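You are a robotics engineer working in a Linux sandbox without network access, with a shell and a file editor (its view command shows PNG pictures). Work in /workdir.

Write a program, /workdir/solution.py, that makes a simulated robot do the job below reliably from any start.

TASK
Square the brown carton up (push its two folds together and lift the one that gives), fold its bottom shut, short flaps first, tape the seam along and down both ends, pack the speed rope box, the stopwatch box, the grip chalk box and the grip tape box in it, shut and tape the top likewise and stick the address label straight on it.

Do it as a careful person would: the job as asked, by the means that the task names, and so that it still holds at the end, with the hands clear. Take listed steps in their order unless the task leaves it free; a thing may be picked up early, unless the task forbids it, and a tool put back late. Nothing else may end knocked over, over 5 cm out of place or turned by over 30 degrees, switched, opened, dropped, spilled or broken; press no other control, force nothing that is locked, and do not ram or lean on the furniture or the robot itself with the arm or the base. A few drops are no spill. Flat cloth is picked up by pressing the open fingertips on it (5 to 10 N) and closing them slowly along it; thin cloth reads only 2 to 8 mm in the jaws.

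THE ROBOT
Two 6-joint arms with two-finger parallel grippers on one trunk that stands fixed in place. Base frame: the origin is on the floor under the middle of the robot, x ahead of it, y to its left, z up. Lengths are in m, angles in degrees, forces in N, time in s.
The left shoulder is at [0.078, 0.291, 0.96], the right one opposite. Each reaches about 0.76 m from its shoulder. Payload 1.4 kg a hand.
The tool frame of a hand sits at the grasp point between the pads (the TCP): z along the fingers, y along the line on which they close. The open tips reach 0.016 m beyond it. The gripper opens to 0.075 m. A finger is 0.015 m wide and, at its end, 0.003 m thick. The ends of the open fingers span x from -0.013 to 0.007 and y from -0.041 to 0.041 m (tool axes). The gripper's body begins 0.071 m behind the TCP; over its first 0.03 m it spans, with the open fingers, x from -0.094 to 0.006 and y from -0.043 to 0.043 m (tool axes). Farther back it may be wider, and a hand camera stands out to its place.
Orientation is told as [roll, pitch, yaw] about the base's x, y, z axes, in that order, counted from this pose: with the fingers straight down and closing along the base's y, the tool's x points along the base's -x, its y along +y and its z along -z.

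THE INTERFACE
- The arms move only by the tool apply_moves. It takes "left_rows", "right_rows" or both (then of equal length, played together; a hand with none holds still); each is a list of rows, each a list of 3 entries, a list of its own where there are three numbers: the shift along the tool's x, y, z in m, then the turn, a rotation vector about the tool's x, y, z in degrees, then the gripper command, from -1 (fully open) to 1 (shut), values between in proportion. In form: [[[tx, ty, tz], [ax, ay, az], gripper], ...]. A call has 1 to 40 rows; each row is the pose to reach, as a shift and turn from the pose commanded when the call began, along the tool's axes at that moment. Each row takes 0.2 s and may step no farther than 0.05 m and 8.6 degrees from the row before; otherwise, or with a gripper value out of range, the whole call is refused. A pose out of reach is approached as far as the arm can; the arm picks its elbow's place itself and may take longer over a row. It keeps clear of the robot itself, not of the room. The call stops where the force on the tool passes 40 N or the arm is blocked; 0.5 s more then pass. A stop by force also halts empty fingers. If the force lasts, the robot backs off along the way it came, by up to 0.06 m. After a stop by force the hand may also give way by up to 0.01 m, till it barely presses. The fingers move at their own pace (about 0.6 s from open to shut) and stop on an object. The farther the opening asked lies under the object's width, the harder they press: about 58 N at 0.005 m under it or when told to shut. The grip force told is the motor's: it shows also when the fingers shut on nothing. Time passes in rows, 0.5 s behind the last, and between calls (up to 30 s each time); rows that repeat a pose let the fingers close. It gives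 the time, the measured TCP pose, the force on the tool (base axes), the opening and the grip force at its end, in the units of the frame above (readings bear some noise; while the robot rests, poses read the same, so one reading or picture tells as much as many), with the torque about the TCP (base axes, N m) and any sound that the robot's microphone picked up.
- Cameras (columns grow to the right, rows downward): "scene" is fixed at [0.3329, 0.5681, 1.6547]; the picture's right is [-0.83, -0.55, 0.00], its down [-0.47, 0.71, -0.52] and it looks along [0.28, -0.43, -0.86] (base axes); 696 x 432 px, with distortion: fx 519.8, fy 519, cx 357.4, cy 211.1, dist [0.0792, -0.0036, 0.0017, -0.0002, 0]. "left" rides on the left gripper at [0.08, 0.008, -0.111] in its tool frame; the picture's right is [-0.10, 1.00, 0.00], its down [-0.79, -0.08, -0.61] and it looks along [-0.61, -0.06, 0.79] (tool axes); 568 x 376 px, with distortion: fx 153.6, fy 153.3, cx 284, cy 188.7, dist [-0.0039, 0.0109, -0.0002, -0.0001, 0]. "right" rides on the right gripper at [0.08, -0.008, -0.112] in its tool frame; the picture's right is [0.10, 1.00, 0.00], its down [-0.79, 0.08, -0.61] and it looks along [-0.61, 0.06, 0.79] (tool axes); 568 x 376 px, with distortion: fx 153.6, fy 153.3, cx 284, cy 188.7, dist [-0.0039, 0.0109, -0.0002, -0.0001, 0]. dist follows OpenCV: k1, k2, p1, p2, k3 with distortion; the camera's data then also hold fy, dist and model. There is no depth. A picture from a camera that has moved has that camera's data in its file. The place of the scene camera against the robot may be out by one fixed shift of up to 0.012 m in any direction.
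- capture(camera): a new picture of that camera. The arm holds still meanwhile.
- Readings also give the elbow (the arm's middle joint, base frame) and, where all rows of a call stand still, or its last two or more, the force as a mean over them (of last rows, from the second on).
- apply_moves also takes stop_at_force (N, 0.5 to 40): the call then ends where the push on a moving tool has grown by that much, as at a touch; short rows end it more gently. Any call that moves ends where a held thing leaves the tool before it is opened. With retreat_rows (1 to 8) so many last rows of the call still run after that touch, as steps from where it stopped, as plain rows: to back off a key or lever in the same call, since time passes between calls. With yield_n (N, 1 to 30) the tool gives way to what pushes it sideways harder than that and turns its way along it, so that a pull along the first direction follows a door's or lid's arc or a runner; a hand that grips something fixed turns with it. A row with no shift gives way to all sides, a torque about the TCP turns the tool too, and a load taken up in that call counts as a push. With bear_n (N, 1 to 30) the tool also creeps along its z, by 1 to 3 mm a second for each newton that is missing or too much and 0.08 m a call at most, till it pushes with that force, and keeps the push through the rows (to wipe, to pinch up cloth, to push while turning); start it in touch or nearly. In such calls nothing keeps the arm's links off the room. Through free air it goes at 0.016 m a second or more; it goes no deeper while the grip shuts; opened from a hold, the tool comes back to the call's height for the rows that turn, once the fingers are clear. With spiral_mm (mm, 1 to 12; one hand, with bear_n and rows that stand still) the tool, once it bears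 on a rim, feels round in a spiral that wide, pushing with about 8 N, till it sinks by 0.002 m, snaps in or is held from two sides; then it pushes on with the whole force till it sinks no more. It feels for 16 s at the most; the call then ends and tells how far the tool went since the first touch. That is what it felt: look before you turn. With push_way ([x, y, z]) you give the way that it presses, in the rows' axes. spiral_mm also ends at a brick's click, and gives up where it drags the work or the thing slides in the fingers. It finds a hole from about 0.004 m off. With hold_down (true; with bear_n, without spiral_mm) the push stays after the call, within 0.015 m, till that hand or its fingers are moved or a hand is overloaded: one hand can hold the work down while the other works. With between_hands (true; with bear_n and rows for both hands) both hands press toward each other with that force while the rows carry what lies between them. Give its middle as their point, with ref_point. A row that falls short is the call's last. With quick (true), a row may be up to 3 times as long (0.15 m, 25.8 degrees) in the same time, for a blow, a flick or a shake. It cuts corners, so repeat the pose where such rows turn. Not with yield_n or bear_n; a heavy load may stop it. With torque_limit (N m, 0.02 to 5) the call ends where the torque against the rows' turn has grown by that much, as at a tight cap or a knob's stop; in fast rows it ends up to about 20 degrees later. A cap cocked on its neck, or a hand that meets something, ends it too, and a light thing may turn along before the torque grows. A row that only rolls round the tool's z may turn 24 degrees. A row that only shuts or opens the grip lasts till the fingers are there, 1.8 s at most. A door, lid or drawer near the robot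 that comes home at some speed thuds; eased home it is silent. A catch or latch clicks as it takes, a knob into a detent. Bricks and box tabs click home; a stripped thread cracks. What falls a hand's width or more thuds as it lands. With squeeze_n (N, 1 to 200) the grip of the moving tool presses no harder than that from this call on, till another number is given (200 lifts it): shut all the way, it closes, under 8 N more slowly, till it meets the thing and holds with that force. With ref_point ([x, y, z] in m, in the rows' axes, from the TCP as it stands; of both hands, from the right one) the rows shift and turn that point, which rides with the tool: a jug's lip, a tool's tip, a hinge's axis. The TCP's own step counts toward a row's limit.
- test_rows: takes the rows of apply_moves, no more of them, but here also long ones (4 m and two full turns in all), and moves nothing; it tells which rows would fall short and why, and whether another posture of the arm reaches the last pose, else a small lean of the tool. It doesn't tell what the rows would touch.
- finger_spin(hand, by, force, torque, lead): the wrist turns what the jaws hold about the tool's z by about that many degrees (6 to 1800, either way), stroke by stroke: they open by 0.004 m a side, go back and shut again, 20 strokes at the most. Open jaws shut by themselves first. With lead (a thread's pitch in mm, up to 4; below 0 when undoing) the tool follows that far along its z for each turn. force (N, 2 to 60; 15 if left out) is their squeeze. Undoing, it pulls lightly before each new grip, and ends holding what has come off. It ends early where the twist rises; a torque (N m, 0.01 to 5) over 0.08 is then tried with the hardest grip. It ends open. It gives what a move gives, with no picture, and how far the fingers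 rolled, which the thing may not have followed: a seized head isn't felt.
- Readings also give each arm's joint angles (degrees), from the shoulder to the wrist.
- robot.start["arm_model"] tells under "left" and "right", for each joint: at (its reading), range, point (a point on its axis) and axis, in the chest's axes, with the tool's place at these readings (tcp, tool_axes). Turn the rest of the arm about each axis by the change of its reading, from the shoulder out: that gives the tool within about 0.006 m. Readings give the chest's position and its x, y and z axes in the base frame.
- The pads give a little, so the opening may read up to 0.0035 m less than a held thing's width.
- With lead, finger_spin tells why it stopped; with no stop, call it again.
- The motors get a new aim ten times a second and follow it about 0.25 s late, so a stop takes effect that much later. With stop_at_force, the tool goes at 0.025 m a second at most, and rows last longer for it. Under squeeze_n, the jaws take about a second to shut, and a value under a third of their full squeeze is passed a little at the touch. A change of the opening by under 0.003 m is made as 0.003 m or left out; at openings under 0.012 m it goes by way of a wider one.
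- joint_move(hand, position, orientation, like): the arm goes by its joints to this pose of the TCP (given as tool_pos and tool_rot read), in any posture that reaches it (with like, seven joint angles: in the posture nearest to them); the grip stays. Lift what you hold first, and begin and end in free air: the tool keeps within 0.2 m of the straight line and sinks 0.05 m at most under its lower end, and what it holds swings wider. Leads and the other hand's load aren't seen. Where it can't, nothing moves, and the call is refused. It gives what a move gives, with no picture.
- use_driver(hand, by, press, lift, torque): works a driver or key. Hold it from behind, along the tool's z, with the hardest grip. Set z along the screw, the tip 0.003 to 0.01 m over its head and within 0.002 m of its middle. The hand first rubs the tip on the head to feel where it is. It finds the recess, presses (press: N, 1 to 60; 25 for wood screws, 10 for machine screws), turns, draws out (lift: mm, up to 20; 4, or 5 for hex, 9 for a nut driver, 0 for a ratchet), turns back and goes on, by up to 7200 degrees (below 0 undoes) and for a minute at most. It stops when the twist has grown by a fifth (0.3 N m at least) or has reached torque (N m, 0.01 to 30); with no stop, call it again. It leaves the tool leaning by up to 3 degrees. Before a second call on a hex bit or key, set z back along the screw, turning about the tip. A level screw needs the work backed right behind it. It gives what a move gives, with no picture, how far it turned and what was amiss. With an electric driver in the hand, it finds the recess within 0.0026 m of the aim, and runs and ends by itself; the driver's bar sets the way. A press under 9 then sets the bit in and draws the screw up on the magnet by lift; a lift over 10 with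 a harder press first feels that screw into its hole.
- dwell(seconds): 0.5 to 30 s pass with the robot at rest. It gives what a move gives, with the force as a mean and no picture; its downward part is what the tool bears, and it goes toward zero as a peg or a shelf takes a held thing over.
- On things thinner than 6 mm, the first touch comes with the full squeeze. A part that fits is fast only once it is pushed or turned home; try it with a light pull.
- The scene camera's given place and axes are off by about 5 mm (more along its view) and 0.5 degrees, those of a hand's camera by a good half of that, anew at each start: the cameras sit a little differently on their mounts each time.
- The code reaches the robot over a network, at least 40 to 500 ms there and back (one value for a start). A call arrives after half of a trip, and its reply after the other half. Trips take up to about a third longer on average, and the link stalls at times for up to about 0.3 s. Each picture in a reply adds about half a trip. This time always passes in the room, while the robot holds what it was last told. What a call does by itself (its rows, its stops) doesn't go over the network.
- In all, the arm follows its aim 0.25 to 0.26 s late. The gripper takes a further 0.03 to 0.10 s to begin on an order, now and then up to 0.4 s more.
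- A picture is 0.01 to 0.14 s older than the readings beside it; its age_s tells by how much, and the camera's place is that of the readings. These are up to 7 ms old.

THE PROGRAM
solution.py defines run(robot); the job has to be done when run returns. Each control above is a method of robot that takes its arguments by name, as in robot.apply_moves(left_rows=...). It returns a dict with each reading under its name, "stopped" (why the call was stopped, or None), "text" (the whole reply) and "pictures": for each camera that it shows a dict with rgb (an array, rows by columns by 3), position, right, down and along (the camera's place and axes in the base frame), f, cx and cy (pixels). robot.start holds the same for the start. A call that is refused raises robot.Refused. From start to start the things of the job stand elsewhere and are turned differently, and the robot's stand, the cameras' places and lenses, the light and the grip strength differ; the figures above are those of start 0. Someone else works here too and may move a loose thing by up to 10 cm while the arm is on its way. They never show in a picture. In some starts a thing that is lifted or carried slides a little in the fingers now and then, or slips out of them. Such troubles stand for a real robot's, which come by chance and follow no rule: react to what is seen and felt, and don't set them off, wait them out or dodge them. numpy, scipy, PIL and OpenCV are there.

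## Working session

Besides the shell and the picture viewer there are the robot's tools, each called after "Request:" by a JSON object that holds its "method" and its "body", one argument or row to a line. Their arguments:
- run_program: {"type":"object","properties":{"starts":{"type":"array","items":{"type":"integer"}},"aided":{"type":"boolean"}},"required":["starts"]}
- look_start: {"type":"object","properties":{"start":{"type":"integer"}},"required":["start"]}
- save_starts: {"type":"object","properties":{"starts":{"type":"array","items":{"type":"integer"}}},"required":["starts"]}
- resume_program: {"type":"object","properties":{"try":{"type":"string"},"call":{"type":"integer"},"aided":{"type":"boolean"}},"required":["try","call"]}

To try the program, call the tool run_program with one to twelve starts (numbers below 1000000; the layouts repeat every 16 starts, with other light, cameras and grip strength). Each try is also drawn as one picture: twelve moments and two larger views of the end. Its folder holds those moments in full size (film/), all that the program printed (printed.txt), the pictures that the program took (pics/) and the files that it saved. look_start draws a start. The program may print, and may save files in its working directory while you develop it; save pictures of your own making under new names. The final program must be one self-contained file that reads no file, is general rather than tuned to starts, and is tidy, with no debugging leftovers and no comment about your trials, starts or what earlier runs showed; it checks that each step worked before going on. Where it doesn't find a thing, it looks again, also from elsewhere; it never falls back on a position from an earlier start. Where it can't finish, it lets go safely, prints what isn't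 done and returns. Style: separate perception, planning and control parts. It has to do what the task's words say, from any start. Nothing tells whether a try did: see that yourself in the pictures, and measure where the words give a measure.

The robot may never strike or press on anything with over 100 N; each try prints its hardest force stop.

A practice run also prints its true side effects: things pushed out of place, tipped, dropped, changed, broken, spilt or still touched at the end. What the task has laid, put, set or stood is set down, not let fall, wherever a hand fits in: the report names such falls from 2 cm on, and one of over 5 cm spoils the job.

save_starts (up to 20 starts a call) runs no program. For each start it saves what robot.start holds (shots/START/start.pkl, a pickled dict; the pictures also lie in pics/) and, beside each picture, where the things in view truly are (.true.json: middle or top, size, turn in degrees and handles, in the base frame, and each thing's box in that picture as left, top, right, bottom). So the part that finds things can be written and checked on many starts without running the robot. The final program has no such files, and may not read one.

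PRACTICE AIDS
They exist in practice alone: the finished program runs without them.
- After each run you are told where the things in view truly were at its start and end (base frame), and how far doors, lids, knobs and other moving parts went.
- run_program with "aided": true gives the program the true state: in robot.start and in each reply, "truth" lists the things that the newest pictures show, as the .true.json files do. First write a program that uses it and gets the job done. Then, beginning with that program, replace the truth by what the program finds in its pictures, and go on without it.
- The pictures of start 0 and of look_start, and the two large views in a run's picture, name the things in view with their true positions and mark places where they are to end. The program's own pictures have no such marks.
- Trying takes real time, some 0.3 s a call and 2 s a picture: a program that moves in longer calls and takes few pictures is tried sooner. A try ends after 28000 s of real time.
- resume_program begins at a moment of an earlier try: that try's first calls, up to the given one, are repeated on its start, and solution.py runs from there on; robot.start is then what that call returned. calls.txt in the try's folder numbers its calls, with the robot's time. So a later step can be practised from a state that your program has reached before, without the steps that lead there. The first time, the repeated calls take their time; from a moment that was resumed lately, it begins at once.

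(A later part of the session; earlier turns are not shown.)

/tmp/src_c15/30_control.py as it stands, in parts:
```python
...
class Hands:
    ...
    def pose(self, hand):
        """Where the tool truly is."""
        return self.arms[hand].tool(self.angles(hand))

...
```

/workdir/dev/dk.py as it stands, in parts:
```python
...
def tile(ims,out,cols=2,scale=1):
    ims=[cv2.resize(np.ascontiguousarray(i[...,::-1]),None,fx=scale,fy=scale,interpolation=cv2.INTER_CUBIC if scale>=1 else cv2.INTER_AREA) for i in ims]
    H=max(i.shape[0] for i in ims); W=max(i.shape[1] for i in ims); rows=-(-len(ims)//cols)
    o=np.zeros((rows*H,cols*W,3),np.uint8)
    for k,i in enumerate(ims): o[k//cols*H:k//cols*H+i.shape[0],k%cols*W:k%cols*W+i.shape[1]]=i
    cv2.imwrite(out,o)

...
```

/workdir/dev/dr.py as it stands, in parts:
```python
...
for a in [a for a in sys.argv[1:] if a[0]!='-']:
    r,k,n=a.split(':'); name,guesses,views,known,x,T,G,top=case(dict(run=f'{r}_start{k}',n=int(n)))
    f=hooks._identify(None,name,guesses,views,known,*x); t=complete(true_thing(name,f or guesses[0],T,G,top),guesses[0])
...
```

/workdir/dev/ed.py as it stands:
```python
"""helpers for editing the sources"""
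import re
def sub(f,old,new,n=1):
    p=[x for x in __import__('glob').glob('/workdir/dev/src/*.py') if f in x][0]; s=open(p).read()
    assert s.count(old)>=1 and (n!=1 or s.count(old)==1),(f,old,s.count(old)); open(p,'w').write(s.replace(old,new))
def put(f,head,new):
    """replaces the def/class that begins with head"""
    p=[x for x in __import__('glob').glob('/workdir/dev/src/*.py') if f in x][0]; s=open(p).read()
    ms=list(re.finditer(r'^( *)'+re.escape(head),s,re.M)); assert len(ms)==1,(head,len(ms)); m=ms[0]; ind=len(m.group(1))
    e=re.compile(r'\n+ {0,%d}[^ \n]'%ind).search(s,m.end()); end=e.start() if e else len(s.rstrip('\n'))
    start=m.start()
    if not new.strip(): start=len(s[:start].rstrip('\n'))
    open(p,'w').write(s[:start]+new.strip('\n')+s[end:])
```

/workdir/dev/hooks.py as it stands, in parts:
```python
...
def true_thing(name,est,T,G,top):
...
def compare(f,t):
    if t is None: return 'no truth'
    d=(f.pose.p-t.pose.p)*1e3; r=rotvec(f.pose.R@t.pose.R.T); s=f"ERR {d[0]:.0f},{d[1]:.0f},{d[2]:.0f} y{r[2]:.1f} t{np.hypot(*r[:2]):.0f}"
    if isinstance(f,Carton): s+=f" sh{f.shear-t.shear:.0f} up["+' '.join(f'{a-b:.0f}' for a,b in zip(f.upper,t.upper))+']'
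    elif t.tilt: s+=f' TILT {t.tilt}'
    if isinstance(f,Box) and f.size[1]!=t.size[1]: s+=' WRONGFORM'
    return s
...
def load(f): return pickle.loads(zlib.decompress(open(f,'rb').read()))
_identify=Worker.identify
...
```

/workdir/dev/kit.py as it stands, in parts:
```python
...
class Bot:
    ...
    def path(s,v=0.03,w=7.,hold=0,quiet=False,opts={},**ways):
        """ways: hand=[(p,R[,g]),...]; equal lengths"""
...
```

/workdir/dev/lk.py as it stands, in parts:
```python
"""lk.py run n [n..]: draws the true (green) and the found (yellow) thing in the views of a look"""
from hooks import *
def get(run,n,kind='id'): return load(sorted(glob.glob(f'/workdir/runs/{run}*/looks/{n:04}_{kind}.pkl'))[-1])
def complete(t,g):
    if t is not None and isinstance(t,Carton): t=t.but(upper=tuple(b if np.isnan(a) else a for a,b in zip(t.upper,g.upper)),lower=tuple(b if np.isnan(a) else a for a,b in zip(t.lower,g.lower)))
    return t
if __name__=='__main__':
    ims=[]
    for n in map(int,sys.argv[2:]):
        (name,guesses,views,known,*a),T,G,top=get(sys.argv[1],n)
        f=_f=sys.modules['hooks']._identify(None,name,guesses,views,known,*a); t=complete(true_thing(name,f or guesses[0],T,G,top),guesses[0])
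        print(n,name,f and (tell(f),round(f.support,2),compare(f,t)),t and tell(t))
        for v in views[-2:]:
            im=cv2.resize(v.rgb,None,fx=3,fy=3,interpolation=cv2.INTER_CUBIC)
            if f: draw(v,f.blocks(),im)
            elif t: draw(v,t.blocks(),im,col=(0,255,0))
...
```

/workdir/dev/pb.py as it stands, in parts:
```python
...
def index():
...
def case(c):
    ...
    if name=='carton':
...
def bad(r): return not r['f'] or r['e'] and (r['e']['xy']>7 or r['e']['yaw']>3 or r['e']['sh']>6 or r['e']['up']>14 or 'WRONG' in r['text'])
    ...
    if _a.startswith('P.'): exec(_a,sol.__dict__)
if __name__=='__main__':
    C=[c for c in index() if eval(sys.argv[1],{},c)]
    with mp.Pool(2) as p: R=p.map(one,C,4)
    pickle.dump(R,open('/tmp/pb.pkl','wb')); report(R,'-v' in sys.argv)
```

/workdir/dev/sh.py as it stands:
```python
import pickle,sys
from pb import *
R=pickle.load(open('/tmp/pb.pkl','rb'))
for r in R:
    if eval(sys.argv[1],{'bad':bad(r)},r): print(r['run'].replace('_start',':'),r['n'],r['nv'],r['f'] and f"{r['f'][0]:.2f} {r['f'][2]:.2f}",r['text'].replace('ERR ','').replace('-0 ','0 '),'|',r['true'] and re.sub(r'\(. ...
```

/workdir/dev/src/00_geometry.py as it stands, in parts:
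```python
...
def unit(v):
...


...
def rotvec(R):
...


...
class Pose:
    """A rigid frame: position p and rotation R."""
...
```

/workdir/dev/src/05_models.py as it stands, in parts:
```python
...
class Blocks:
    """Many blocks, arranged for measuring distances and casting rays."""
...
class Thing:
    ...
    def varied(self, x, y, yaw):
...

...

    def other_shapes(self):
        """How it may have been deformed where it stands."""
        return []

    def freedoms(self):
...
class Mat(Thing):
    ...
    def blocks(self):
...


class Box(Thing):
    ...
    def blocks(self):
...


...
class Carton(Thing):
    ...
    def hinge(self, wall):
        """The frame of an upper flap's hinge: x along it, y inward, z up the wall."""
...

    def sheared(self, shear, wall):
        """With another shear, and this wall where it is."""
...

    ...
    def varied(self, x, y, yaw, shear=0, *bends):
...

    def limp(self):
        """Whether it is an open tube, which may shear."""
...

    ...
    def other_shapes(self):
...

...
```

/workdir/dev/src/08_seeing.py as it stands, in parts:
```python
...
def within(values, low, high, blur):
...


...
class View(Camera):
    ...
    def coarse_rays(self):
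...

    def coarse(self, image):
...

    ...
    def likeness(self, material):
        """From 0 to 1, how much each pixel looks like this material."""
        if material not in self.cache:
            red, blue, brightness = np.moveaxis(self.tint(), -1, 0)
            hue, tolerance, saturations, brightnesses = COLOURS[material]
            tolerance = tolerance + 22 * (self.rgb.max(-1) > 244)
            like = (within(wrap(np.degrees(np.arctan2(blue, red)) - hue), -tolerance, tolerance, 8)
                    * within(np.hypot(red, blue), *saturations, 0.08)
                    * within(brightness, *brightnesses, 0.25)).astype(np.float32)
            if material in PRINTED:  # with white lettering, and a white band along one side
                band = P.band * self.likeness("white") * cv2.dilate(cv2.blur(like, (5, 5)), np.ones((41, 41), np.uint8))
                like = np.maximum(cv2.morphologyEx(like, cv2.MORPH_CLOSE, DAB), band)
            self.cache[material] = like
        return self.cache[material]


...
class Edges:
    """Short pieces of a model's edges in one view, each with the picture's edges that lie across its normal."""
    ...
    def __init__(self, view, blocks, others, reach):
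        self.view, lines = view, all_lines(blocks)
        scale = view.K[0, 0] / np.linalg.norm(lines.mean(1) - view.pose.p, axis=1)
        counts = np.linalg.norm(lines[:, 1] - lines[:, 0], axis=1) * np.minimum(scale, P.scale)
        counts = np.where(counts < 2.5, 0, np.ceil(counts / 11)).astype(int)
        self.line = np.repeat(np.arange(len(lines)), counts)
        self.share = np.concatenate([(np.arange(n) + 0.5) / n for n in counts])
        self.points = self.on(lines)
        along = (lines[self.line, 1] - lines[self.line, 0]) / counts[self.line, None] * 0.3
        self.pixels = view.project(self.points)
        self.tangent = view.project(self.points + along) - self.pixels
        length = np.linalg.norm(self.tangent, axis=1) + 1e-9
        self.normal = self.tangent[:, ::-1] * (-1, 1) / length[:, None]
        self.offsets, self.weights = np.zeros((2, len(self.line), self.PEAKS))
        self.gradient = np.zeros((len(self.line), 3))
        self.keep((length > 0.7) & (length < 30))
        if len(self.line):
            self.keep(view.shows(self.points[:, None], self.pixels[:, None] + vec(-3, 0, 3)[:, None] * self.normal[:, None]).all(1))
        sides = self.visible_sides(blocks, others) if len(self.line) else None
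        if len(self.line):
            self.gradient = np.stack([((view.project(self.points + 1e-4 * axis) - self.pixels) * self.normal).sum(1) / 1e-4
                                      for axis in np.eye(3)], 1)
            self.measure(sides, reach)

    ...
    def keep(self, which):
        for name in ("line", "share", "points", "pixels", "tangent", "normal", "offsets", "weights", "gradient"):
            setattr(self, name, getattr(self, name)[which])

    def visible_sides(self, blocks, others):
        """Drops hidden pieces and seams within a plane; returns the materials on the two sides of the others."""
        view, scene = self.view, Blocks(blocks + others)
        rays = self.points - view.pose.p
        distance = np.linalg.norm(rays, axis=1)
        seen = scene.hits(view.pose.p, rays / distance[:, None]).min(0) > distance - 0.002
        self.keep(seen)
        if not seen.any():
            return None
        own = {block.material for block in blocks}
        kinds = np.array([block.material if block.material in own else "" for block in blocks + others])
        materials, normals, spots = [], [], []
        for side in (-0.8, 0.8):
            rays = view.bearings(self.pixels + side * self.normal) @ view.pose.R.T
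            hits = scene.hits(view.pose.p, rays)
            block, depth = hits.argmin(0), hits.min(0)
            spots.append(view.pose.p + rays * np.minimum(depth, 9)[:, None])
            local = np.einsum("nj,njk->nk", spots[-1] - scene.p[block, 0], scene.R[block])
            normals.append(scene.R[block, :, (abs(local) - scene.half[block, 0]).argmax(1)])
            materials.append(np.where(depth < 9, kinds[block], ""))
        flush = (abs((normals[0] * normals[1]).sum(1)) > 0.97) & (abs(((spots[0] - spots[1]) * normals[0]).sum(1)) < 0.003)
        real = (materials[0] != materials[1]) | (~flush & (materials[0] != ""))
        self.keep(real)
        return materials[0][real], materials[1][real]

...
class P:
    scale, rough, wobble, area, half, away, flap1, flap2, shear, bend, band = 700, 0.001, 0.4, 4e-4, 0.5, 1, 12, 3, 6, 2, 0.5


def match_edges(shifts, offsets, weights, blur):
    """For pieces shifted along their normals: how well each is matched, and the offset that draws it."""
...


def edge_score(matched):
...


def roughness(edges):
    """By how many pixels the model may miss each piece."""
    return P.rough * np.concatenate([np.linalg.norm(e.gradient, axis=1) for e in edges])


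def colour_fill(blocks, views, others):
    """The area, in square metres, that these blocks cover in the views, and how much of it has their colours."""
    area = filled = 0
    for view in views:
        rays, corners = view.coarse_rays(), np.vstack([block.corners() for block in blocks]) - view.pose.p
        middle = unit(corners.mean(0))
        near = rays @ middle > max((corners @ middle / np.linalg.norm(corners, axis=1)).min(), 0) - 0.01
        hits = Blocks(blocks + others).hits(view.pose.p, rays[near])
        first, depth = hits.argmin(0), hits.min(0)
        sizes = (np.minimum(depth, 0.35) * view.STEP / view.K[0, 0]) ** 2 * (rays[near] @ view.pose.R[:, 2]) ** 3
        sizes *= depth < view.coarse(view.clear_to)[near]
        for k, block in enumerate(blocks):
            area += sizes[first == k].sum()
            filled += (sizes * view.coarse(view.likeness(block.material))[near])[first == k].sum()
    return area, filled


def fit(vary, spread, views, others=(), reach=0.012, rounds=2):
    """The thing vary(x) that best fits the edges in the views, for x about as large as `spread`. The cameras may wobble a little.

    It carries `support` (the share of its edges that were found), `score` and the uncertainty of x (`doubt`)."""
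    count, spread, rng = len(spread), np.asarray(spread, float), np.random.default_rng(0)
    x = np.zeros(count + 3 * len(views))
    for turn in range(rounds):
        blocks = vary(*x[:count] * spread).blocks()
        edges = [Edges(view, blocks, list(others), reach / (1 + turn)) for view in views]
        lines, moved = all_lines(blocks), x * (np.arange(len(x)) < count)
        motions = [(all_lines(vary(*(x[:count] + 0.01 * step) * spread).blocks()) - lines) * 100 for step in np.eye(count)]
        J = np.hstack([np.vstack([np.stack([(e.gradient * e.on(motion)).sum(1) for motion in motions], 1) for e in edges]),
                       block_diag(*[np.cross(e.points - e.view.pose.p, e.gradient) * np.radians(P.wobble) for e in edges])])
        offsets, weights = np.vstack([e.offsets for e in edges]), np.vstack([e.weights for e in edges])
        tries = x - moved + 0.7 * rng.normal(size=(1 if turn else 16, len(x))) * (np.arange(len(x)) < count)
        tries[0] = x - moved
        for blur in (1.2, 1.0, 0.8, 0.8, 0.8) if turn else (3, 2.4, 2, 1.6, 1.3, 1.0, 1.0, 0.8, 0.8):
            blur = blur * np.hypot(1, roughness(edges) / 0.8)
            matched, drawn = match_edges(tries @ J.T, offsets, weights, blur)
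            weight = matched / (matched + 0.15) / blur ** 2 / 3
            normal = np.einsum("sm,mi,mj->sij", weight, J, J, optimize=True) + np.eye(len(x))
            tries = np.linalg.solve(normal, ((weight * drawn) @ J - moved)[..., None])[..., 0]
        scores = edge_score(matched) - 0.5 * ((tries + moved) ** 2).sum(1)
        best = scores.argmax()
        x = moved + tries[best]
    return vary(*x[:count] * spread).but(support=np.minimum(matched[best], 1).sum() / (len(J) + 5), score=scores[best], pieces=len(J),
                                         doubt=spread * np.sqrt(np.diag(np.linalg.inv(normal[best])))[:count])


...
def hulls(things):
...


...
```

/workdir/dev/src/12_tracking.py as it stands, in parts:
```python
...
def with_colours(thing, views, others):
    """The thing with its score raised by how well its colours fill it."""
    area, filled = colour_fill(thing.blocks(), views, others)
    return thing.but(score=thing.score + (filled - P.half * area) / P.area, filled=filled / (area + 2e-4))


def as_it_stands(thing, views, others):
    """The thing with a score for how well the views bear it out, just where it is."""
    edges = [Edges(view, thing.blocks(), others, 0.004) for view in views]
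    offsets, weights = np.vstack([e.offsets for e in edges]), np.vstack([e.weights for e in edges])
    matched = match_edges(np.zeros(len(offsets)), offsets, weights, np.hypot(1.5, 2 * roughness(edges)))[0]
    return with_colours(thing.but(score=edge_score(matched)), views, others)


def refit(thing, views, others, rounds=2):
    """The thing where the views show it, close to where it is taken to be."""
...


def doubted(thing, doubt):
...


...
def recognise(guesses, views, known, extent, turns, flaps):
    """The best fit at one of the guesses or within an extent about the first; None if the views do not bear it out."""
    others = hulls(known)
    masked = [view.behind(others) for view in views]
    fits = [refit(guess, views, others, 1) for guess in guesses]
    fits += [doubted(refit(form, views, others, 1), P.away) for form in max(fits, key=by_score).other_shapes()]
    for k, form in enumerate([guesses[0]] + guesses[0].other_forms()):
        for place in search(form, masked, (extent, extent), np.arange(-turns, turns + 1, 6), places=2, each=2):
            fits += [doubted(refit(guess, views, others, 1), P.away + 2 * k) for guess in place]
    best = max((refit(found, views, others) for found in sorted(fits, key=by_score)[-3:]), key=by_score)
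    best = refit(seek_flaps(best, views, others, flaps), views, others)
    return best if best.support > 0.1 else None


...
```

View /workdir/v/a.png

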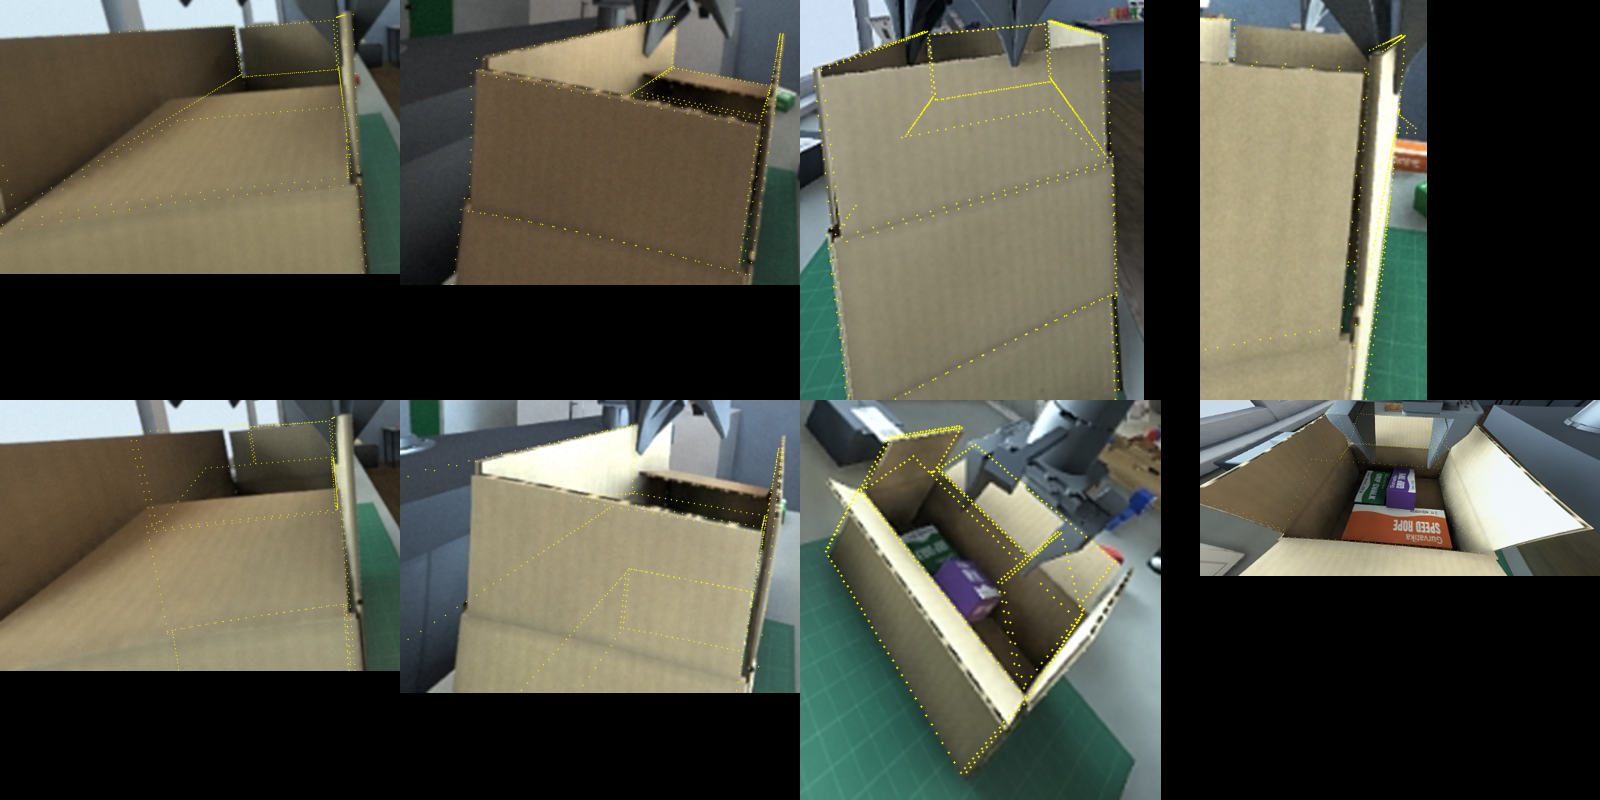

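```bash
cd /workdir/dev; export OMP_NUM_THREADS=1 OPENBLAS_NUM_THREADS=1; cat > vs.py <<'EOF'
"""vs.py cond: for rows of the last bench, the found fit's score against that of a fit begun at the truth"""
from pb import *
R=pickle.load(open('/tmp/pb.pkl','rb'))
def two(r):
    name,guesses,views,known,a,T,G,top=case(r); f=hooks._identify(None,name,guesses,views,known,*a); t=true_thing(name,f or guesses[0],T,G,top)
    if not f or not t: return ''
    t=complete(t,guesses[0]); g=guesses[0]; O=hulls(known)
    if name=='carton':
        g=min(guesses,key=lambda g:g.pose.gap(t.pose)[1]); t=t.but(pose=Pose((*t.pose.p[:2],t.pose.p[2]),rz(-rotvec(g.pose.R@t.pose.R.T)[2])@g.pose.R),lower=g.lower)
    t2=refit(t,views,O); d=lambda x:f'{x.score:.0f}(fill {with_colours(x.but(score=0),views,O).score:.0f} n{x.pieces} s{x.support:.2f})'
    return f"{r['run'].replace('_start',':')}:{r['n']} found {d(f)} true {d(t2)} {compare(t2,t)[4:].replace('-0 ','0 ')}"
if __name__=='__main__':
    with mp.Pool(2) as p:
        for s in p.map(two,[r for r in R if eval(sys.argv[1],{'bad':bad(r)},r)]): print(s)
EOF
python vs.py "bad and run>'1025' or bad and skill!='recover'"
```

```text
101:1:169 found 93(fill 34 n246 s0.47) true 92(fill 28 n252 s0.48) -0,-1,0 y0.0 t0 sh0 up[-1 -1 0 -0]
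102:10:123 found 86(fill 31 n251 s0.42) true 84(fill 31 n250 s0.42) -5,5,0 y0.7 t0 sh-1 up[-1 0 -1 0]
102:10:150 found 64(fill 21 n269 s0.35) true 59(fill 16 n277 s0.34) -0,-1,0 y0.1 t0 sh0 up[-1 0 -1 0]
102:2:135 found 112(fill 56 n226 s0.48) true 115(fill 47 n229 s0.55) 2,-3,0 y0.5 t0 sh0 up[-1 -1 0 -1]
102:2:154 found 120(fill 54 n279 s0.47) true 121(fill 49 n272 s0.52) 1,-3,0 y0.3 t0 sh0 up[-1 -1 -1 -0]
102:2:506 found 96(fill 27 n287 s0.47) true 94(fill 31 n252 s0.49) 0,2,0 y-0.0 t0 sh0 up[0 0 0 1]
102:2:685 found 152(fill 71 n291 s0.51) true 149(fill 67 n258 s0.58) -0,-1,0 y0.2 t0 sh0 up[-1 0 0 -2]
102:2:723 found 150(fill 70 n291 s0.51) true 148(fill 66 n259 s0.58) -0,-1,0 y0.2 t0 sh0 up[0 0 0 -2]
102:2:762 found 149(fill 70 n313 s0.47) true 149(fill 67 n259 s0.58) -0,-1,0 y0.4 t0 sh0 up[-1 0 0 -2]
102:4:274 found 100(fill 44 n244 s0.48) true 101(fill 39 n259 s0.48) -1,-2,0 y0.1 t0 sh0 up[0 -1 0 -1]
102:4:592 found 57(fill 25 n243 s0.32) true 54(fill 7 n223 s0.45) -0,2,0 y0.3 t0 sh0 up[-1 -1 -1 0]
102:4:696 found 109(fill 37 n281 s0.50) true 113(fill 30 n259 s0.59) -2,-1,0 y0.2 t0 sh0 up[0 -1 0 0]
102:4:749 found 112(fill 36 n283 s0.51) true 112(fill 29 n260 s0.58) -1,-1,0 y0.1 t0 sh0 up[0 -1 0 0]
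102:6:90 found 31(fill 14 n164 s0.31) true 46(fill 20 n198 s0.34) -0,-5,0 y-0.3 t0 sh0 up[0 0 0 0]
102:6:94 found 112(fill 85 n207 s0.34) true 136(fill 76 n151 s0.69) -2,0,1 y-0.1 t0 sh1 up[-1 0 -1 -0]
102:6:111 found 111(fill 76 n199 s0.44) true 156(fill 75 n200 s0.71) -3,-1,0 y0.2 t0 sh0 up[-1 0 0 -0]
102:6:122 found 93(fill 48 n257 s0.36) true 99(fill 46 n256 s0.41) 0,-1,0 y-0.7 t0 sh1 up[0 1 1 1]
102:6:446 found 51(fill 22 n210 s0.31) true 39(fill 8 n207 s0.33) -1,2,0 y-0.2 t0 sh0 up[0 0 0 0]
102:6:657 found 24(fill -7 n304 s0.28) true 23(fill -13 n271 s0.30) -1,-1,0 y0.4 t0 sh0 up[0 0 0 -0]
102:7:159 found 129(fill 54 n256 s0.55) true 129(fill 56 n246 s0.57) -4,5,0 y1.7 t0 sh-1 up[0 1 -1 1]
102:7:633 found 115(fill 59 n335 s0.37) true 121(fill 43 n303 s0.50) -1,-2,0 y0.5 t0 sh0 up[-1 2 -1 0]
102:7:748 found 65(fill 22 n203 s0.43) true 63(fill 23 n136 s0.56) -0,-2,0 y-0.3 t0 sh0 up[0 0 0 0]
102:9:478 found 64(fill 31 n235 s0.33) true 60(fill 21 n217 s0.38) 0,1,0 y0.1 t0 sh0 up[0 0 0 0]
102:9:488 found 94(fill 26 n294 s0.47) true 95(fill 25 n271 s0.50) -2,-2,0 y0.0 t0 sh0 up[0 -1 0 1]
102:9:674 found 52(fill 10 n277 s0.32) true 51(fill 0 n288 s0.36) -1,0,0 y0.2 t0 sh0 up[1 0 0 -2]
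102:9:687 found 49(fill 10 n267 s0.32) true 47(fill 0 n283 s0.34) -1,0,0 y0.2 t0 sh0 up[1 0 0 -2]
102:9:700 found 51(fill 10 n263 s0.33) true 49(fill 1 n281 s0.35) -1,0,0 y0.2 t0 sh0 up[1 0 0 -2]
103:11:98 found 131(fill 90 n172 s0.46) true 141(fill 89 n182 s0.51) -1,-0,0 y-0.0 t0 sh0 up[0 -1 -1 -1]
103:11:146 found 116(fill 58 n236 s0.47) true 112(fill 54 n270 s0.47) -3,8,0 y2.2 t0 sh-2 up[-1 0 2 2]
103:11:172 found 115(fill 54 n270 s0.46) true 108(fill 55 n237 s0.47) -4,4,0 y1.3 t0 sh-1 up[-2 -1 -1 1]
103:11:514 found 7(fill 1 n28 s0.39) true 6(fill 1 n28 s0.38) -4,11,0 y2.0 t0
103:11:531 found 108(fill 34 n327 s0.46) true 103(fill 32 n301 s0.46) -1,4,0 y-0.1 t0 sh0 up[-1 0 0 1]
103:11:627 found 57(fill 24 n138 s0.44) true 52(fill 21 n129 s0.47) -4,1,0 y0.0 t0 sh-1 up[-1 -1 -3 0]
103:11:817 found 70(fill 33 n231 s0.35) true 70(fill 33 n162 s0.43) -1,1,0 y0.1 t0 sh0 up[0 0 0 -0]
103:11:832 found 67(fill 35 n202 s0.33) true 59(fill 26 n195 s0.35) -1,2,0 y0.4 t0 sh0 up[1 -1 -1 -1]

103:11:1029 found 53(fill 13 n203 s0.41) true 53(fill 13 n185 s0.44) -1,1,0 y0.8 t0 sh0 up[0 0 0 0]
103:12:124 found 103(fill 47 n257 s0.43) true 105(fill 47 n262 s0.44) -2,6,0 y1.6 t0 sh-1 up[0 1 1 0]
103:12:148 found 89(fill 44 n230 s0.40) true 83(fill 40 n241 s0.39) -4,4,0 y-0.1 t0 sh-1 up[-1 -1 -1 1]
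103:12:156 found 70(fill 56 n251 s0.23) true 70(fill 24 n258 s0.37) 2,-2,0 y0.2 t0 sh1 up[-2 -1 1 -1]
103:12:395 found 14(fill 2 n28 s0.59) true 13(fill 2 n28 s0.60) 11,-1,0 y0.3 t0

103:12:497 found 15(fill 11 n132 s0.18) true 69(fill 18 n232 s0.42) 0,1,0 y-0.2 t0 sh1 up[1 -1 0 0]
103:13:232 found 119(fill 43 n232 s0.61) true 118(fill 42 n209 s0.68) 2,2,0 y0.8 t0 sh-1 up[-2 0 0 2]
103:14:175 found 100(fill 51 n218 s0.43) true 96(fill 40 n195 s0.52) 1,2,0 y-0.0 t0 sh0 up[-2 0 0 0]
103:14:597 found 21(fill 6 n31 s0.80) true 1(fill 0 n31 s0.18) -4,0,0 y-0.3 t0 TILT 90
103:14:599 found 21(fill 5 n33 s0.80) true -3(fill -2 n31 s0.12) 1,-1,0 y-1.6 t0 TILT 90
103:14:796 found 96(fill 54 n177 s0.46) true 93(fill 53 n106 s0.65) -1,-1,0 y0.2 t0 sh0 up[0 -1 0 0]
103:15:170 found 112(fill 53 n245 s0.50) true 109(fill 46 n258 s0.50) 1,-3,0 y0.2 t0 sh0 up[-1 -1 0 -0]
103:15:633 found 115(fill 52 n221 s0.54) true 116(fill 54 n192 s0.59) 1,-1,0 y0.1 t0 sh0 up[0 -1 0 -2]
103:15:771 found 80(fill 30 n226 s0.45) true 78(fill 31 n181 s0.52) -2,-0,0 y0.2 t0 sh0 up[0 -1 0 -0]

103:4:202 found 100(fill 42 n238 s0.48) true 100(fill 38 n254 s0.48) -1,-2,0 y0.3 t0 sh0 up[0 0 0 -1]
103:4:296 found 7(fill -3 n107 s0.28) true 8(fill -13 n153 s0.28) -2,2,0 y0.1 t0 sh0 up[0 0 0 0]
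103:4:519 found 5(fill -0 n29 s0.34) true 8(fill 1 n15 s0.63) -1,0,0 y0.2 t0
103:9:202 found 40(fill 43 n161 s0.12) true 37(fill 7 n122 s0.45) -2,-8,0 y2.9 t0 sh-5 up[0 1 0 -1]
103:9:227 found 64(fill 32 n158 s0.42) true 68(fill 33 n198 s0.36) 2,1,0 y-0.3 t0 sh0 up[-4 1 0 -0]
```

```bash
cd /workdir/dev; export OMP_NUM_THREADS=1 OPENBLAS_NUM_THREADS=1; cat > /tmp/llr.py <<'EOF'
import sys; sys.path.insert(0,'/workdir/dev')
from pb import *
def m(th,views,O):
    E=[Edges(v,th.blocks(),O,0.004) for v in views]; o,w=np.vstack([e.offsets for e in E]),np.vstack([e.weights for e in E])
    return match_edges(np.zeros(len(o)),o,w,np.hypot(1.3,roughness(E)))[0]
def two(r):
    name,guesses,views,known,a,T,G,top=case(r); t=true_thing(name,guesses[0],T,G,top)
    if not t: return None
    t=complete(t,guesses[0]); g=guesses[0]; O=hulls(known); rng=np.random.default_rng(r['n'])
    if name=='carton': t=t.but(lower=g.lower)
    t=refit(t,views,O); a=rng.uniform(0,6.3)
    w=t.varied(0.012*np.cos(a),0.012*np.sin(a),4); w=w.but(pose=w.pose+0.008*Z)
    return name=='carton',m(t,views,O),m(w,views,O)
C=[c for c in index() if c['run']>'102' and c['n']%5==0 and c['name']!='address label']
with mp.Pool(2) as p: R=[r for r in p.map(two,C) if r]
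B=[0,.02,.05,.1,.2,.3,.5,.7,.9,1.2,9]
for k in (True,False):
    a,b=[np.histogram(np.concatenate([r[i] for r in R if r[0]==k]),B)[0] for i in (1,2)]; a=a/a.sum(); b=b/b.sum()
    print(B);print(a.round(2));print(b.round(2));print(np.log(a/b).round(2))
EOF
python /tmp/llr.py
```

```text
[0, 0.02, 0.05, 0.1, 0.2, 0.3, 0.5, 0.7, 0.9, 1.2, 9]
[0.06 0.03 0.04 0.12 0.07 0.13 0.15 0.19 0.14 0.07]
[0.27 0.14 0.14 0.15 0.07 0.08 0.05 0.05 0.03 0.01]
[-1.48 -1.62 -1.14 -0.27 -0.01  0.39  1.01  1.44  1.53  1.7 ]
[0, 0.02, 0.05, 0.1, 0.2, 0.3, 0.5, 0.7, 0.9, 1.2, 9]
[0.06 0.02 0.03 0.06 0.04 0.07 0.14 0.26 0.29 0.04]
[0.27 0.13 0.13 0.17 0.08 0.1  0.06 0.04 0.02 0.01]
[-1.53 -1.82 -1.51 -1.04 -0.79 -0.36  0.8   1.94  2.79  1.49]
```

```bash
cd /workdir/dev; export OMP_NUM_THREADS=1 OPENBLAS_NUM_THREADS=1; cat > /tmp/e.py <<'EOF'
import sys; sys.path.insert(0,'/workdir/dev')
from ed import *
put('08_','def colour_fill','''def colour_fill(blocks, views, others):
    """The solid angle that these blocks cover in the views, and how much of it has their colours."""
    area = filled = 0
    for view in views:
        rays, corners = view.coarse_rays(), np.vstack([block.corners() for block in blocks]) - view.pose.p
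        middle = unit(corners.mean(0))
        widest = (corners @ middle / np.linalg.norm(corners, axis=1)).min()
        near = rays @ middle > (widest - 0.01 if widest > 0 else -1)
        hits = Blocks(blocks + others).hits(view.pose.p, rays[near])
        first, depth = hits.argmin(0), hits.min(0)
        sizes = (view.STEP / view.K[0, 0]) ** 2 * (rays[near] @ view.pose.R[:, 2]) ** 3 * (depth < view.coarse(view.clear_to)[near])
        for k, block in enumerate(blocks):
            area += sizes[first == k].sum()
            filled += (sizes * view.coarse(view.likeness(block.material))[near])[first == k].sum()
    return area, filled
''')
sub('12_','thing.score + (filled - P.half * area) / P.area, filled=filled / (area + 2e-4))','thing.score - P.c * thing.pieces + (filled - P.half * area) / (P.area * (1 if isinstance(thing, Carton) else P.small)), filled=filled / (area + 0.002))')
sub('12_','score=edge_score(matched))','score=edge_score(matched), pieces=len(matched))')
sub('08_','700, 0.001, 0.4, 4e-4, 0.5, 1, 12, 3, 6, 2, 0.5','700, 0.001, 0.4, 0.02, 0.4, 1, 12, 3, 6, 2, 0.5\n    c, small = 0.17, 0.25')
put('05_','def other_shapes(self):\n        changes','''    def other_shapes(self):
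        shapes = [self.sheared(np.clip(self.shear + change, 4, 140), 3) for change in (-36, -26, -16, -8, 8, 16, 26, 36) if self.limp()]
        return shapes + [shape.varied(*(self.hinge(1).p - shape.hinge(1).p)[:2], 0) for shape in shapes]
''')
sub('12_','''    fits += [doubted(refit(form, views, others, 1), P.away) for form in max(fits, key=by_score).other_shapes()]
''','')
sub('12_','''    best = max((refit(found''','''    for start in fits[0], max(fits, key=by_score):
        fits += [doubted(refit(shape, views, others, 1), P.away) for shape in (guesses[0] if start is fits[0] else start).other_shapes()]
    best = max((refit(found''')
EOF
python /tmp/e.py
cat > set1.txt <<'EOF'
skill in ('recover','crease_short_flap','stand_on_its_head','overbend_folds','let_tube_relax','drag_box') and name!='address label' and (run>'103' or n%2==0) or skill in ('ferry','take_by_the_folds') and run>'103' and n%2==0
EOF
time python pb.py "$(cat set1.txt)"; python sh.py "bad" | cut -c1-150
```

```text
box  drag_box 19 NF 1 bad 2 xy 3/13/35 yaw 0/1/1 sup .36 .66 fill .45 .88
box  ferry 39 NF 0 bad 1 xy 1/3/17 yaw 0/1/1 sup .39 .63 fill .55 .79
box  recover 1 NF 0 bad 0 xy 6/6/6 yaw 0/0/0 sup .50 .50 fill .60 .60
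carton  crease_short_flap 36 NF 0 bad 8 xy 2/5/8 yaw 0/1/4 sh 0/2/7 up 4/43/81 sup .35 .50 fill .70 .90
carton  overbend_folds 10 NF 0 bad 1 xy 3/7/36 yaw 0/1/1 sh 0/5/25 up 1/2/3 sup .41 .65 fill .78 .98
carton  recover 14 NF 0 bad 2 xy 2/4/31 yaw 0/1/3 sh 1/1/3 up 2/4/37 sup .29 .66 fill .30 .98
carton  stand_on_its_head 15 NF 0 bad 2 xy 2/9/12 yaw 1/2/5 sh 1/3/8 up 2/4/5 sup .41 .47 fill .71 .88
carton  take_by_the_folds 10 NF 0 bad 1 xy 3/5/15 yaw 0/0/1 sh 1/2/13 up 2/2/3 sup .46 .64 fill .98 .98
carton T recover 53 NF 0 bad 5 xy 2/4/85 yaw 0/0/94 sh 0/1/2 up 2/12/132 sup .17 .49 fill .42 .72
time 2.1
101:1 488 2 0.47 0.62 0,-0,0 y0.2 t0 sh0 up[-1 24 -1 -4] | y0 sh90 up[0 -63 0 -62]
102:10 150 2 0.35 0.70 -0,0,0 y0.0 t0 sh0 up[-74 0 -1 1] | y-89 sh87 up[73 0 74 -0]
102:2 506 2 0.49 0.69 1,2,0 y-0.1 t0 sh1 up[0 0 38 1] | y2 sh90 up[1 -68 0 -67]
102:4 274 2 0.52 0.80 -1,-1,1 y0.1 t1 sh0 up[-81 0 0 -1] | y-89 sh88 up[72 0 72 0]
102:6 90 2 0.31 0.62 -29,-10,3 y3.1 t0 sh3 up[2 0 1 -1] | y-95 zz0.0 sh59 up[0 0 0 1]
102:6 446 2 0.36 0.64 1,3,0 y-0.5 t0 sh2 up[1 0 45 24] | y3 sh90 up[1 -63 0 -64]
102:9 478 2 0.41 0.68 1,1,0 y0.1 t0 sh1 up[0 0 45 1] | y2 sh90 up[0 -69 0 -67]
103:11 98 2 0.46 0.99 4,-15,-10 y0.5 t0 sh13 up[1 1 -2 0] | y-72 zz-0.0 sh44 up[0 0 0 0]
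103:11 146 2 0.47 0.91 -6,5,-1 y1.0 t0 sh-1 up[-6 -4 4 4] | y-91 sh89 up[0 2 2 1]
103:11 197 2 0.47 0.86 -0,-1,0 y0.4 t0 sh1 up[-21 0 0 -1] | y-90 sh88 up[73 -1 74 -0]
103:11 514 1 0.39 0.68 -6,16,0 y0.5 t0 | y109
103:12 124 2 0.42 0.90 -4,10,0 y2.0 t0 sh-2 up[-1 2 2 1] | y-90 sh82 up[0 2 0 0]
103:12 430 1 None NF | y44
103:12 497 2 0.17 0.54 -82,-24,0 y-93.6 t0 sh1 up[-42 73 0 132] | y92 sh90 up[33 -65 -1 -65]
103:14 231 2 0.50 0.83 -2,-1,1 y-0.1 t1 sh0 up[-65 -1 0 -1] | y-91 sh88 up[72 -1 75 1]
103:14 597 1 0.80 0.97 -32,11,-6 y1.0 t0 TILT 90 WRONGFORM | y70
103:14 599 1 0.80 0.97 -33,13,-6 y0.9 t0 TILT 90 WRONGFORM | y70
103:4 202 2 0.51 0.80 -1,-1,1 y0.3 t1 sh0 up[-75 0 0 -1] | y-90 sh88 up[73 -1 72 0]
103:4 296 2 0.29 0.30 -2,2,0 y0.1 t0 sh1 up[3 37 2 35] | y-25 sh90 up[87 53 87 53]
103:9 192 2 0.54 0.78 -0,-36,6 y0.1 t0 sh25 up[1 0 -2 nan] | y-89 zz0.0 sh86 up[0 0 0 nan]
103:9 202 2 0.41 0.85 -4,-12,1 y4.6 t1 sh-8 up[1 -2 -1 0] | y-90 sh67 up[-1 5 0 0]
103:9 227 2 0.42 0.90 -2,5,1 y2.5 t1 sh7 up[-5 -3 11 3] | y-93 sh102 up[-1 5 0 0]
103:9 273 2 0.36 0.89 -4,-5,1 y3.9 t1 sh4 up[-2 -2 1 1] | y-95 sh102 up[-1 5 0 0]
real	3m30.905s
user	6m47.141s
sys	0m7.901s
```

```bash
cd /workdir/dev; export OMP_NUM_THREADS=1 OPENBLAS_NUM_THREADS=1; cat > de.py <<'EOF'
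"""de.py run:n ...: the pieces of the model refitted from the truth (-f: as found): green matched, red not"""
from pb import *
ims=[]
for a in [a for a in sys.argv[1:] if a[0]!='-' and a[:2]!='P.']:
    r,k,n=a.split(':'); name,guesses,views,known,x,T,G,top=case(dict(run=f'{r}_start{k}',n=int(n))); O=hulls(known)
    t=complete(true_thing(name,guesses[0],T,G,top),guesses[0]); t0=t
    if name=='carton': t=t.but(lower=guesses[0].lower)
    t=hooks._identify(None,name,guesses,views,known,*x) if '-f' in sys.argv else refit(t,views,O); print(a,round(t.score),compare(t,t0))
    for v in views[-2:]:
        im=cv2.resize(v.rgb,None,fx=3,fy=3,interpolation=cv2.INTER_CUBIC); e=Edges(v,t.blocks(),O,0.004)
        m=match_edges(np.zeros(len(e.line)),e.offsets,e.weights,np.hypot(1.5,2*roughness([e])))[0]
        for p,q,w in zip(e.pixels,e.tangent,m): cv2.line(im,tuple(((p-q)*3+1).astype(int)),tuple(((p+q)*3+1).astype(int)),(255,0,0) if w<0.15 else (255,255,0) if w<0.4 else (0,255,0),3)
        ims.append(cut(v,im,t.corners(),size=400))
tile(ims,'/workdir/v/a.png',min(len(ims),4))
EOF
python de.py 103:4:202 102:10:150 102:6:446 103:4:296 103:9:192 103:11:98
```

```text
103:4:202 54 ERR -1,-2,-0 y0.3 t0 sh-0 up[-0 -1 -0 -0]
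102:10:150 22 ERR -0,-1,0 y0.1 t0 sh0 up[-1 -1 -0 0]
102:6:446 12 ERR -1,2,-0 y-0.2 t0 sh0 up[-0 -0 -0 0]
103:4:296 -6 ERR -2,2,0 y0.1 t0 sh0 up[0 -0 -0 0]
103:9:192 55 ERR -1,-3,0 y-0.0 t0 sh0 up[-0 -1 -1 -0]
103:11:98 53 ERR -1,0,0 y-0.0 t0 sh0 up[-0 -1 -1 -1]
```

View /workdir/v/a.png

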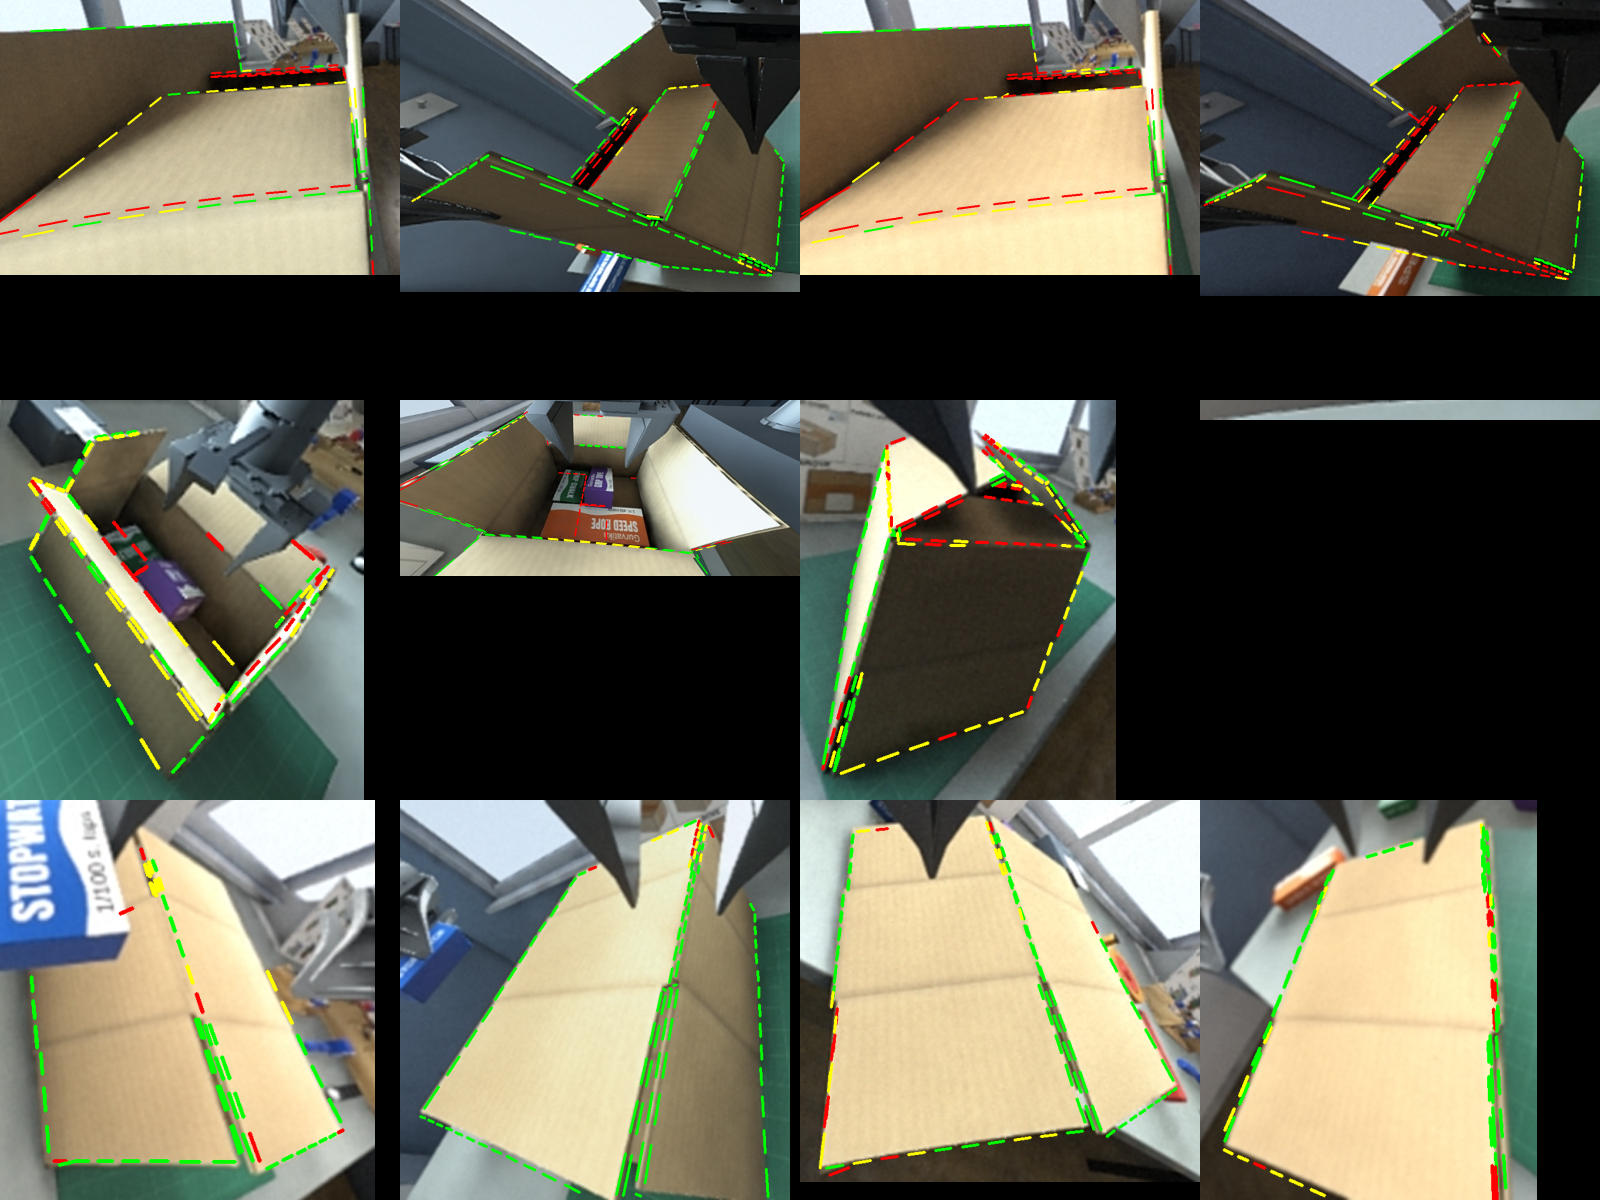

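```bash
cd /workdir/dev; export OMP_NUM_THREADS=1 OPENBLAS_NUM_THREADS=1; cat > /tmp/e.py <<'EOF'
import sys; sys.path.insert(0,'/workdir/dev')
from ed import *
sub('08_','''            self.cache[material] = like
''','''            if material == "card" and P.shade:  # which may also be in deep shadow, glaring, or under tape
                unsure = np.maximum(within(brightness, -9, -1.15, 0.25) * within(red, -0.05, 9, 0.08), self.rgb.min(-1) > 215)
                like = np.maximum(like, np.maximum(P.shade * unsure, 0.8 * self.likeness("tape"))).astype(np.float32)
            self.cache[material] = like
''')
sub('08_','''        self.gradient = np.zeros((len(self.line), 3))
''','''        self.gradient, self.inner = np.zeros((len(self.line), 3)), np.zeros(len(self.line), bool)
''')
sub('08_','"offsets", "weights", "gradient"):','"offsets", "weights", "gradient", "inner"):')
sub('08_','''        self.keep(real)
''','''        self.inner = materials[0] == materials[1]
        self.keep(real)
''')
sub('08_','pieces=len(J),','pieces=demand(edges),')
sub('08_','def roughness','''def demand(edges):
    """The score that chance would give these pieces; less is asked of edges between faces of one material."""
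    return sum(np.where(e.inner, P.ci, P.c).sum() for e in edges)


def roughness''')
sub('12_','P.c * thing.pieces','thing.pieces')
sub('12_','pieces=len(matched)','pieces=demand(edges)')
sub('08_','c, small = 0.17, 0.25','c, ci, small, shade = 0.22, 0.1, 0.25, 0.5')
sub('08_','0.4, 0.02, 0.4,','0.4, 0.012, 0.45,')
sub('08_','0.22, 0.1, 0.25','0.22, 0.1, 0.4')
EOF
python /tmp/e.py;  sed -i 's/ n{x.pieces}//' vs.py
time python pb.py "$(cat set1.txt)" >/dev/null; python sh.py "bad" | cut -c1-150; python vs.py "bad and name=='carton'" | cut -c1-90
```

```text
101:1 434 2 0.53 0.77 -1,-3,0 y-0.0 t0 sh0 up[-1 0 -16 -3] | y0 sh90 up[0 -63 0 -62]
102:6 90 2 0.33 0.63 -27,-3,1 y3.1 t0 sh0 up[3 -1 -1 -1] | y-95 zz0.0 sh59 up[0 0 0 1]
102:6 446 2 0.40 0.67 -1,2,0 y-0.2 t0 sh-1 up[0 -1 1 24] | y3 sh90 up[1 -63 0 -64]
102:7 748 2 0.49 0.85 -1,-0,0 y-0.0 t1 sh1 up[-8 -16 -15 1] | y-15 sh90 up[90 90 90 90]
102:9 478 2 0.44 0.72 1,1,0 y0.0 t0 sh1 up[0 0 45 1] | y2 sh90 up[0 -69 0 -67]
103:11 98 2 0.45 0.99 4,-15,-10 y0.4 t0 sh13 up[1 1 -2 0] | y-72 zz-0.0 sh44 up[0 0 0 0]
103:11 514 1 0.39 0.68 -6,16,0 y0.5 t0 | y109
103:12 430 1 None NF | y44
103:12 497 2 0.21 0.62 -77,-24,0 y-93.8 t0 sh-1 up[-49 73 0 132] | y92 sh90 up[33 -65 -1 -65]
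103:14 597 1 0.80 0.97 -32,11,-6 y1.0 t0 TILT 90 WRONGFORM | y70
103:14 599 1 0.80 0.97 -33,13,-6 y0.9 t0 TILT 90 WRONGFORM | y70
103:14 796 2 0.41 0.99 -1,-1,0 y0.1 t0 sh0 up[0 1 -77 22] | y-11 sh90 up[83 26 84 8]
103:15 771 2 0.53 0.86 -2,-1,0 y0.5 t0 sh-1 up[0 -1 0 -15] | y-13 sh90 up[90 90 90 90]
103:4 296 2 0.34 0.57 -2,2,0 y0.4 t0 sh1 up[3 36 2 34] | y-25 sh90 up[87 53 87 53]
103:9 192 2 0.54 0.78 -0,-36,6 y0.1 t0 sh25 up[1 0 -2 nan] | y-89 zz0.0 sh86 up[0 0 0 nan]
103:9 202 2 0.56 0.88 -4,-11,1 y4.5 t1 sh-8 up[0 -3 -1 -0] | y-90 sh67 up[-1 5 0 0]
101:1:434 found 78(fill -12 s0.53) true 80(fill -10 s0.55) -0,-2,0 y0.0 t0 sh0 up[-1 0 -1 
102:6:90 found 8(fill -13 s0.33) true 13(fill -16 s0.36) -1,-5,0 y-0.3 t0 sh0 up[0 0 0 0]
102:6:446 found 43(fill -2 s0.40) true 39(fill -2 s0.38) -0,2,0 y-0.2 t0 sh-1 up[0 0 1 0]
102:7:748 found 43(fill -10 s0.49) true 42(fill -3 s0.59) 0,-2,0 y-0.3 t0 sh0 up[0 0 0 0]
102:9:478 found 52(fill -0 s0.44) true 45(fill 2 s0.41) 0,1,0 y0.1 t0 sh0 up[0 0 1 0]
103:11:98 found 57(fill 16 s0.45) true 69(fill 17 s0.51) -1,-0,0 y0.0 t0 sh0 up[0 -1 -1 -1
103:12:497 found 1(fill -5 s0.21) true 32(fill -20 s0.42) 0,1,0 y-0.2 t0 sh1 up[1 -1 0 0]
103:14:796 found 51(fill 17 s0.41) true 63(fill 23 s0.63) -1,-1,0 y0.2 t0 sh0 up[0 -1 0 0]
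103:15:771 found 52(fill -7 s0.53) true 50(fill -3 s0.56) -1,-0,0 y0.2 t0 sh0 up[0 -1 0 -0
103:4:296 found 9(fill -15 s0.34) true 11(fill -19 s0.35) -1,2,0 y0.3 t0 sh1 up[0 0 -1 -0]
103:9:192 found 50(fill 3 s0.54) true 68(fill 10 s0.65) -1,-3,0 y0.0 t0 sh0 up[0 -1 -1 -0]
103:9:202 found 39(fill 5 s0.56) true 36(fill -0 s0.49) 4,-8,0 y-0.3 t0 sh-2 up[0 0 0 -1]
real	3m42.536s
user	7m4.151s
sys	0m6.281s
```

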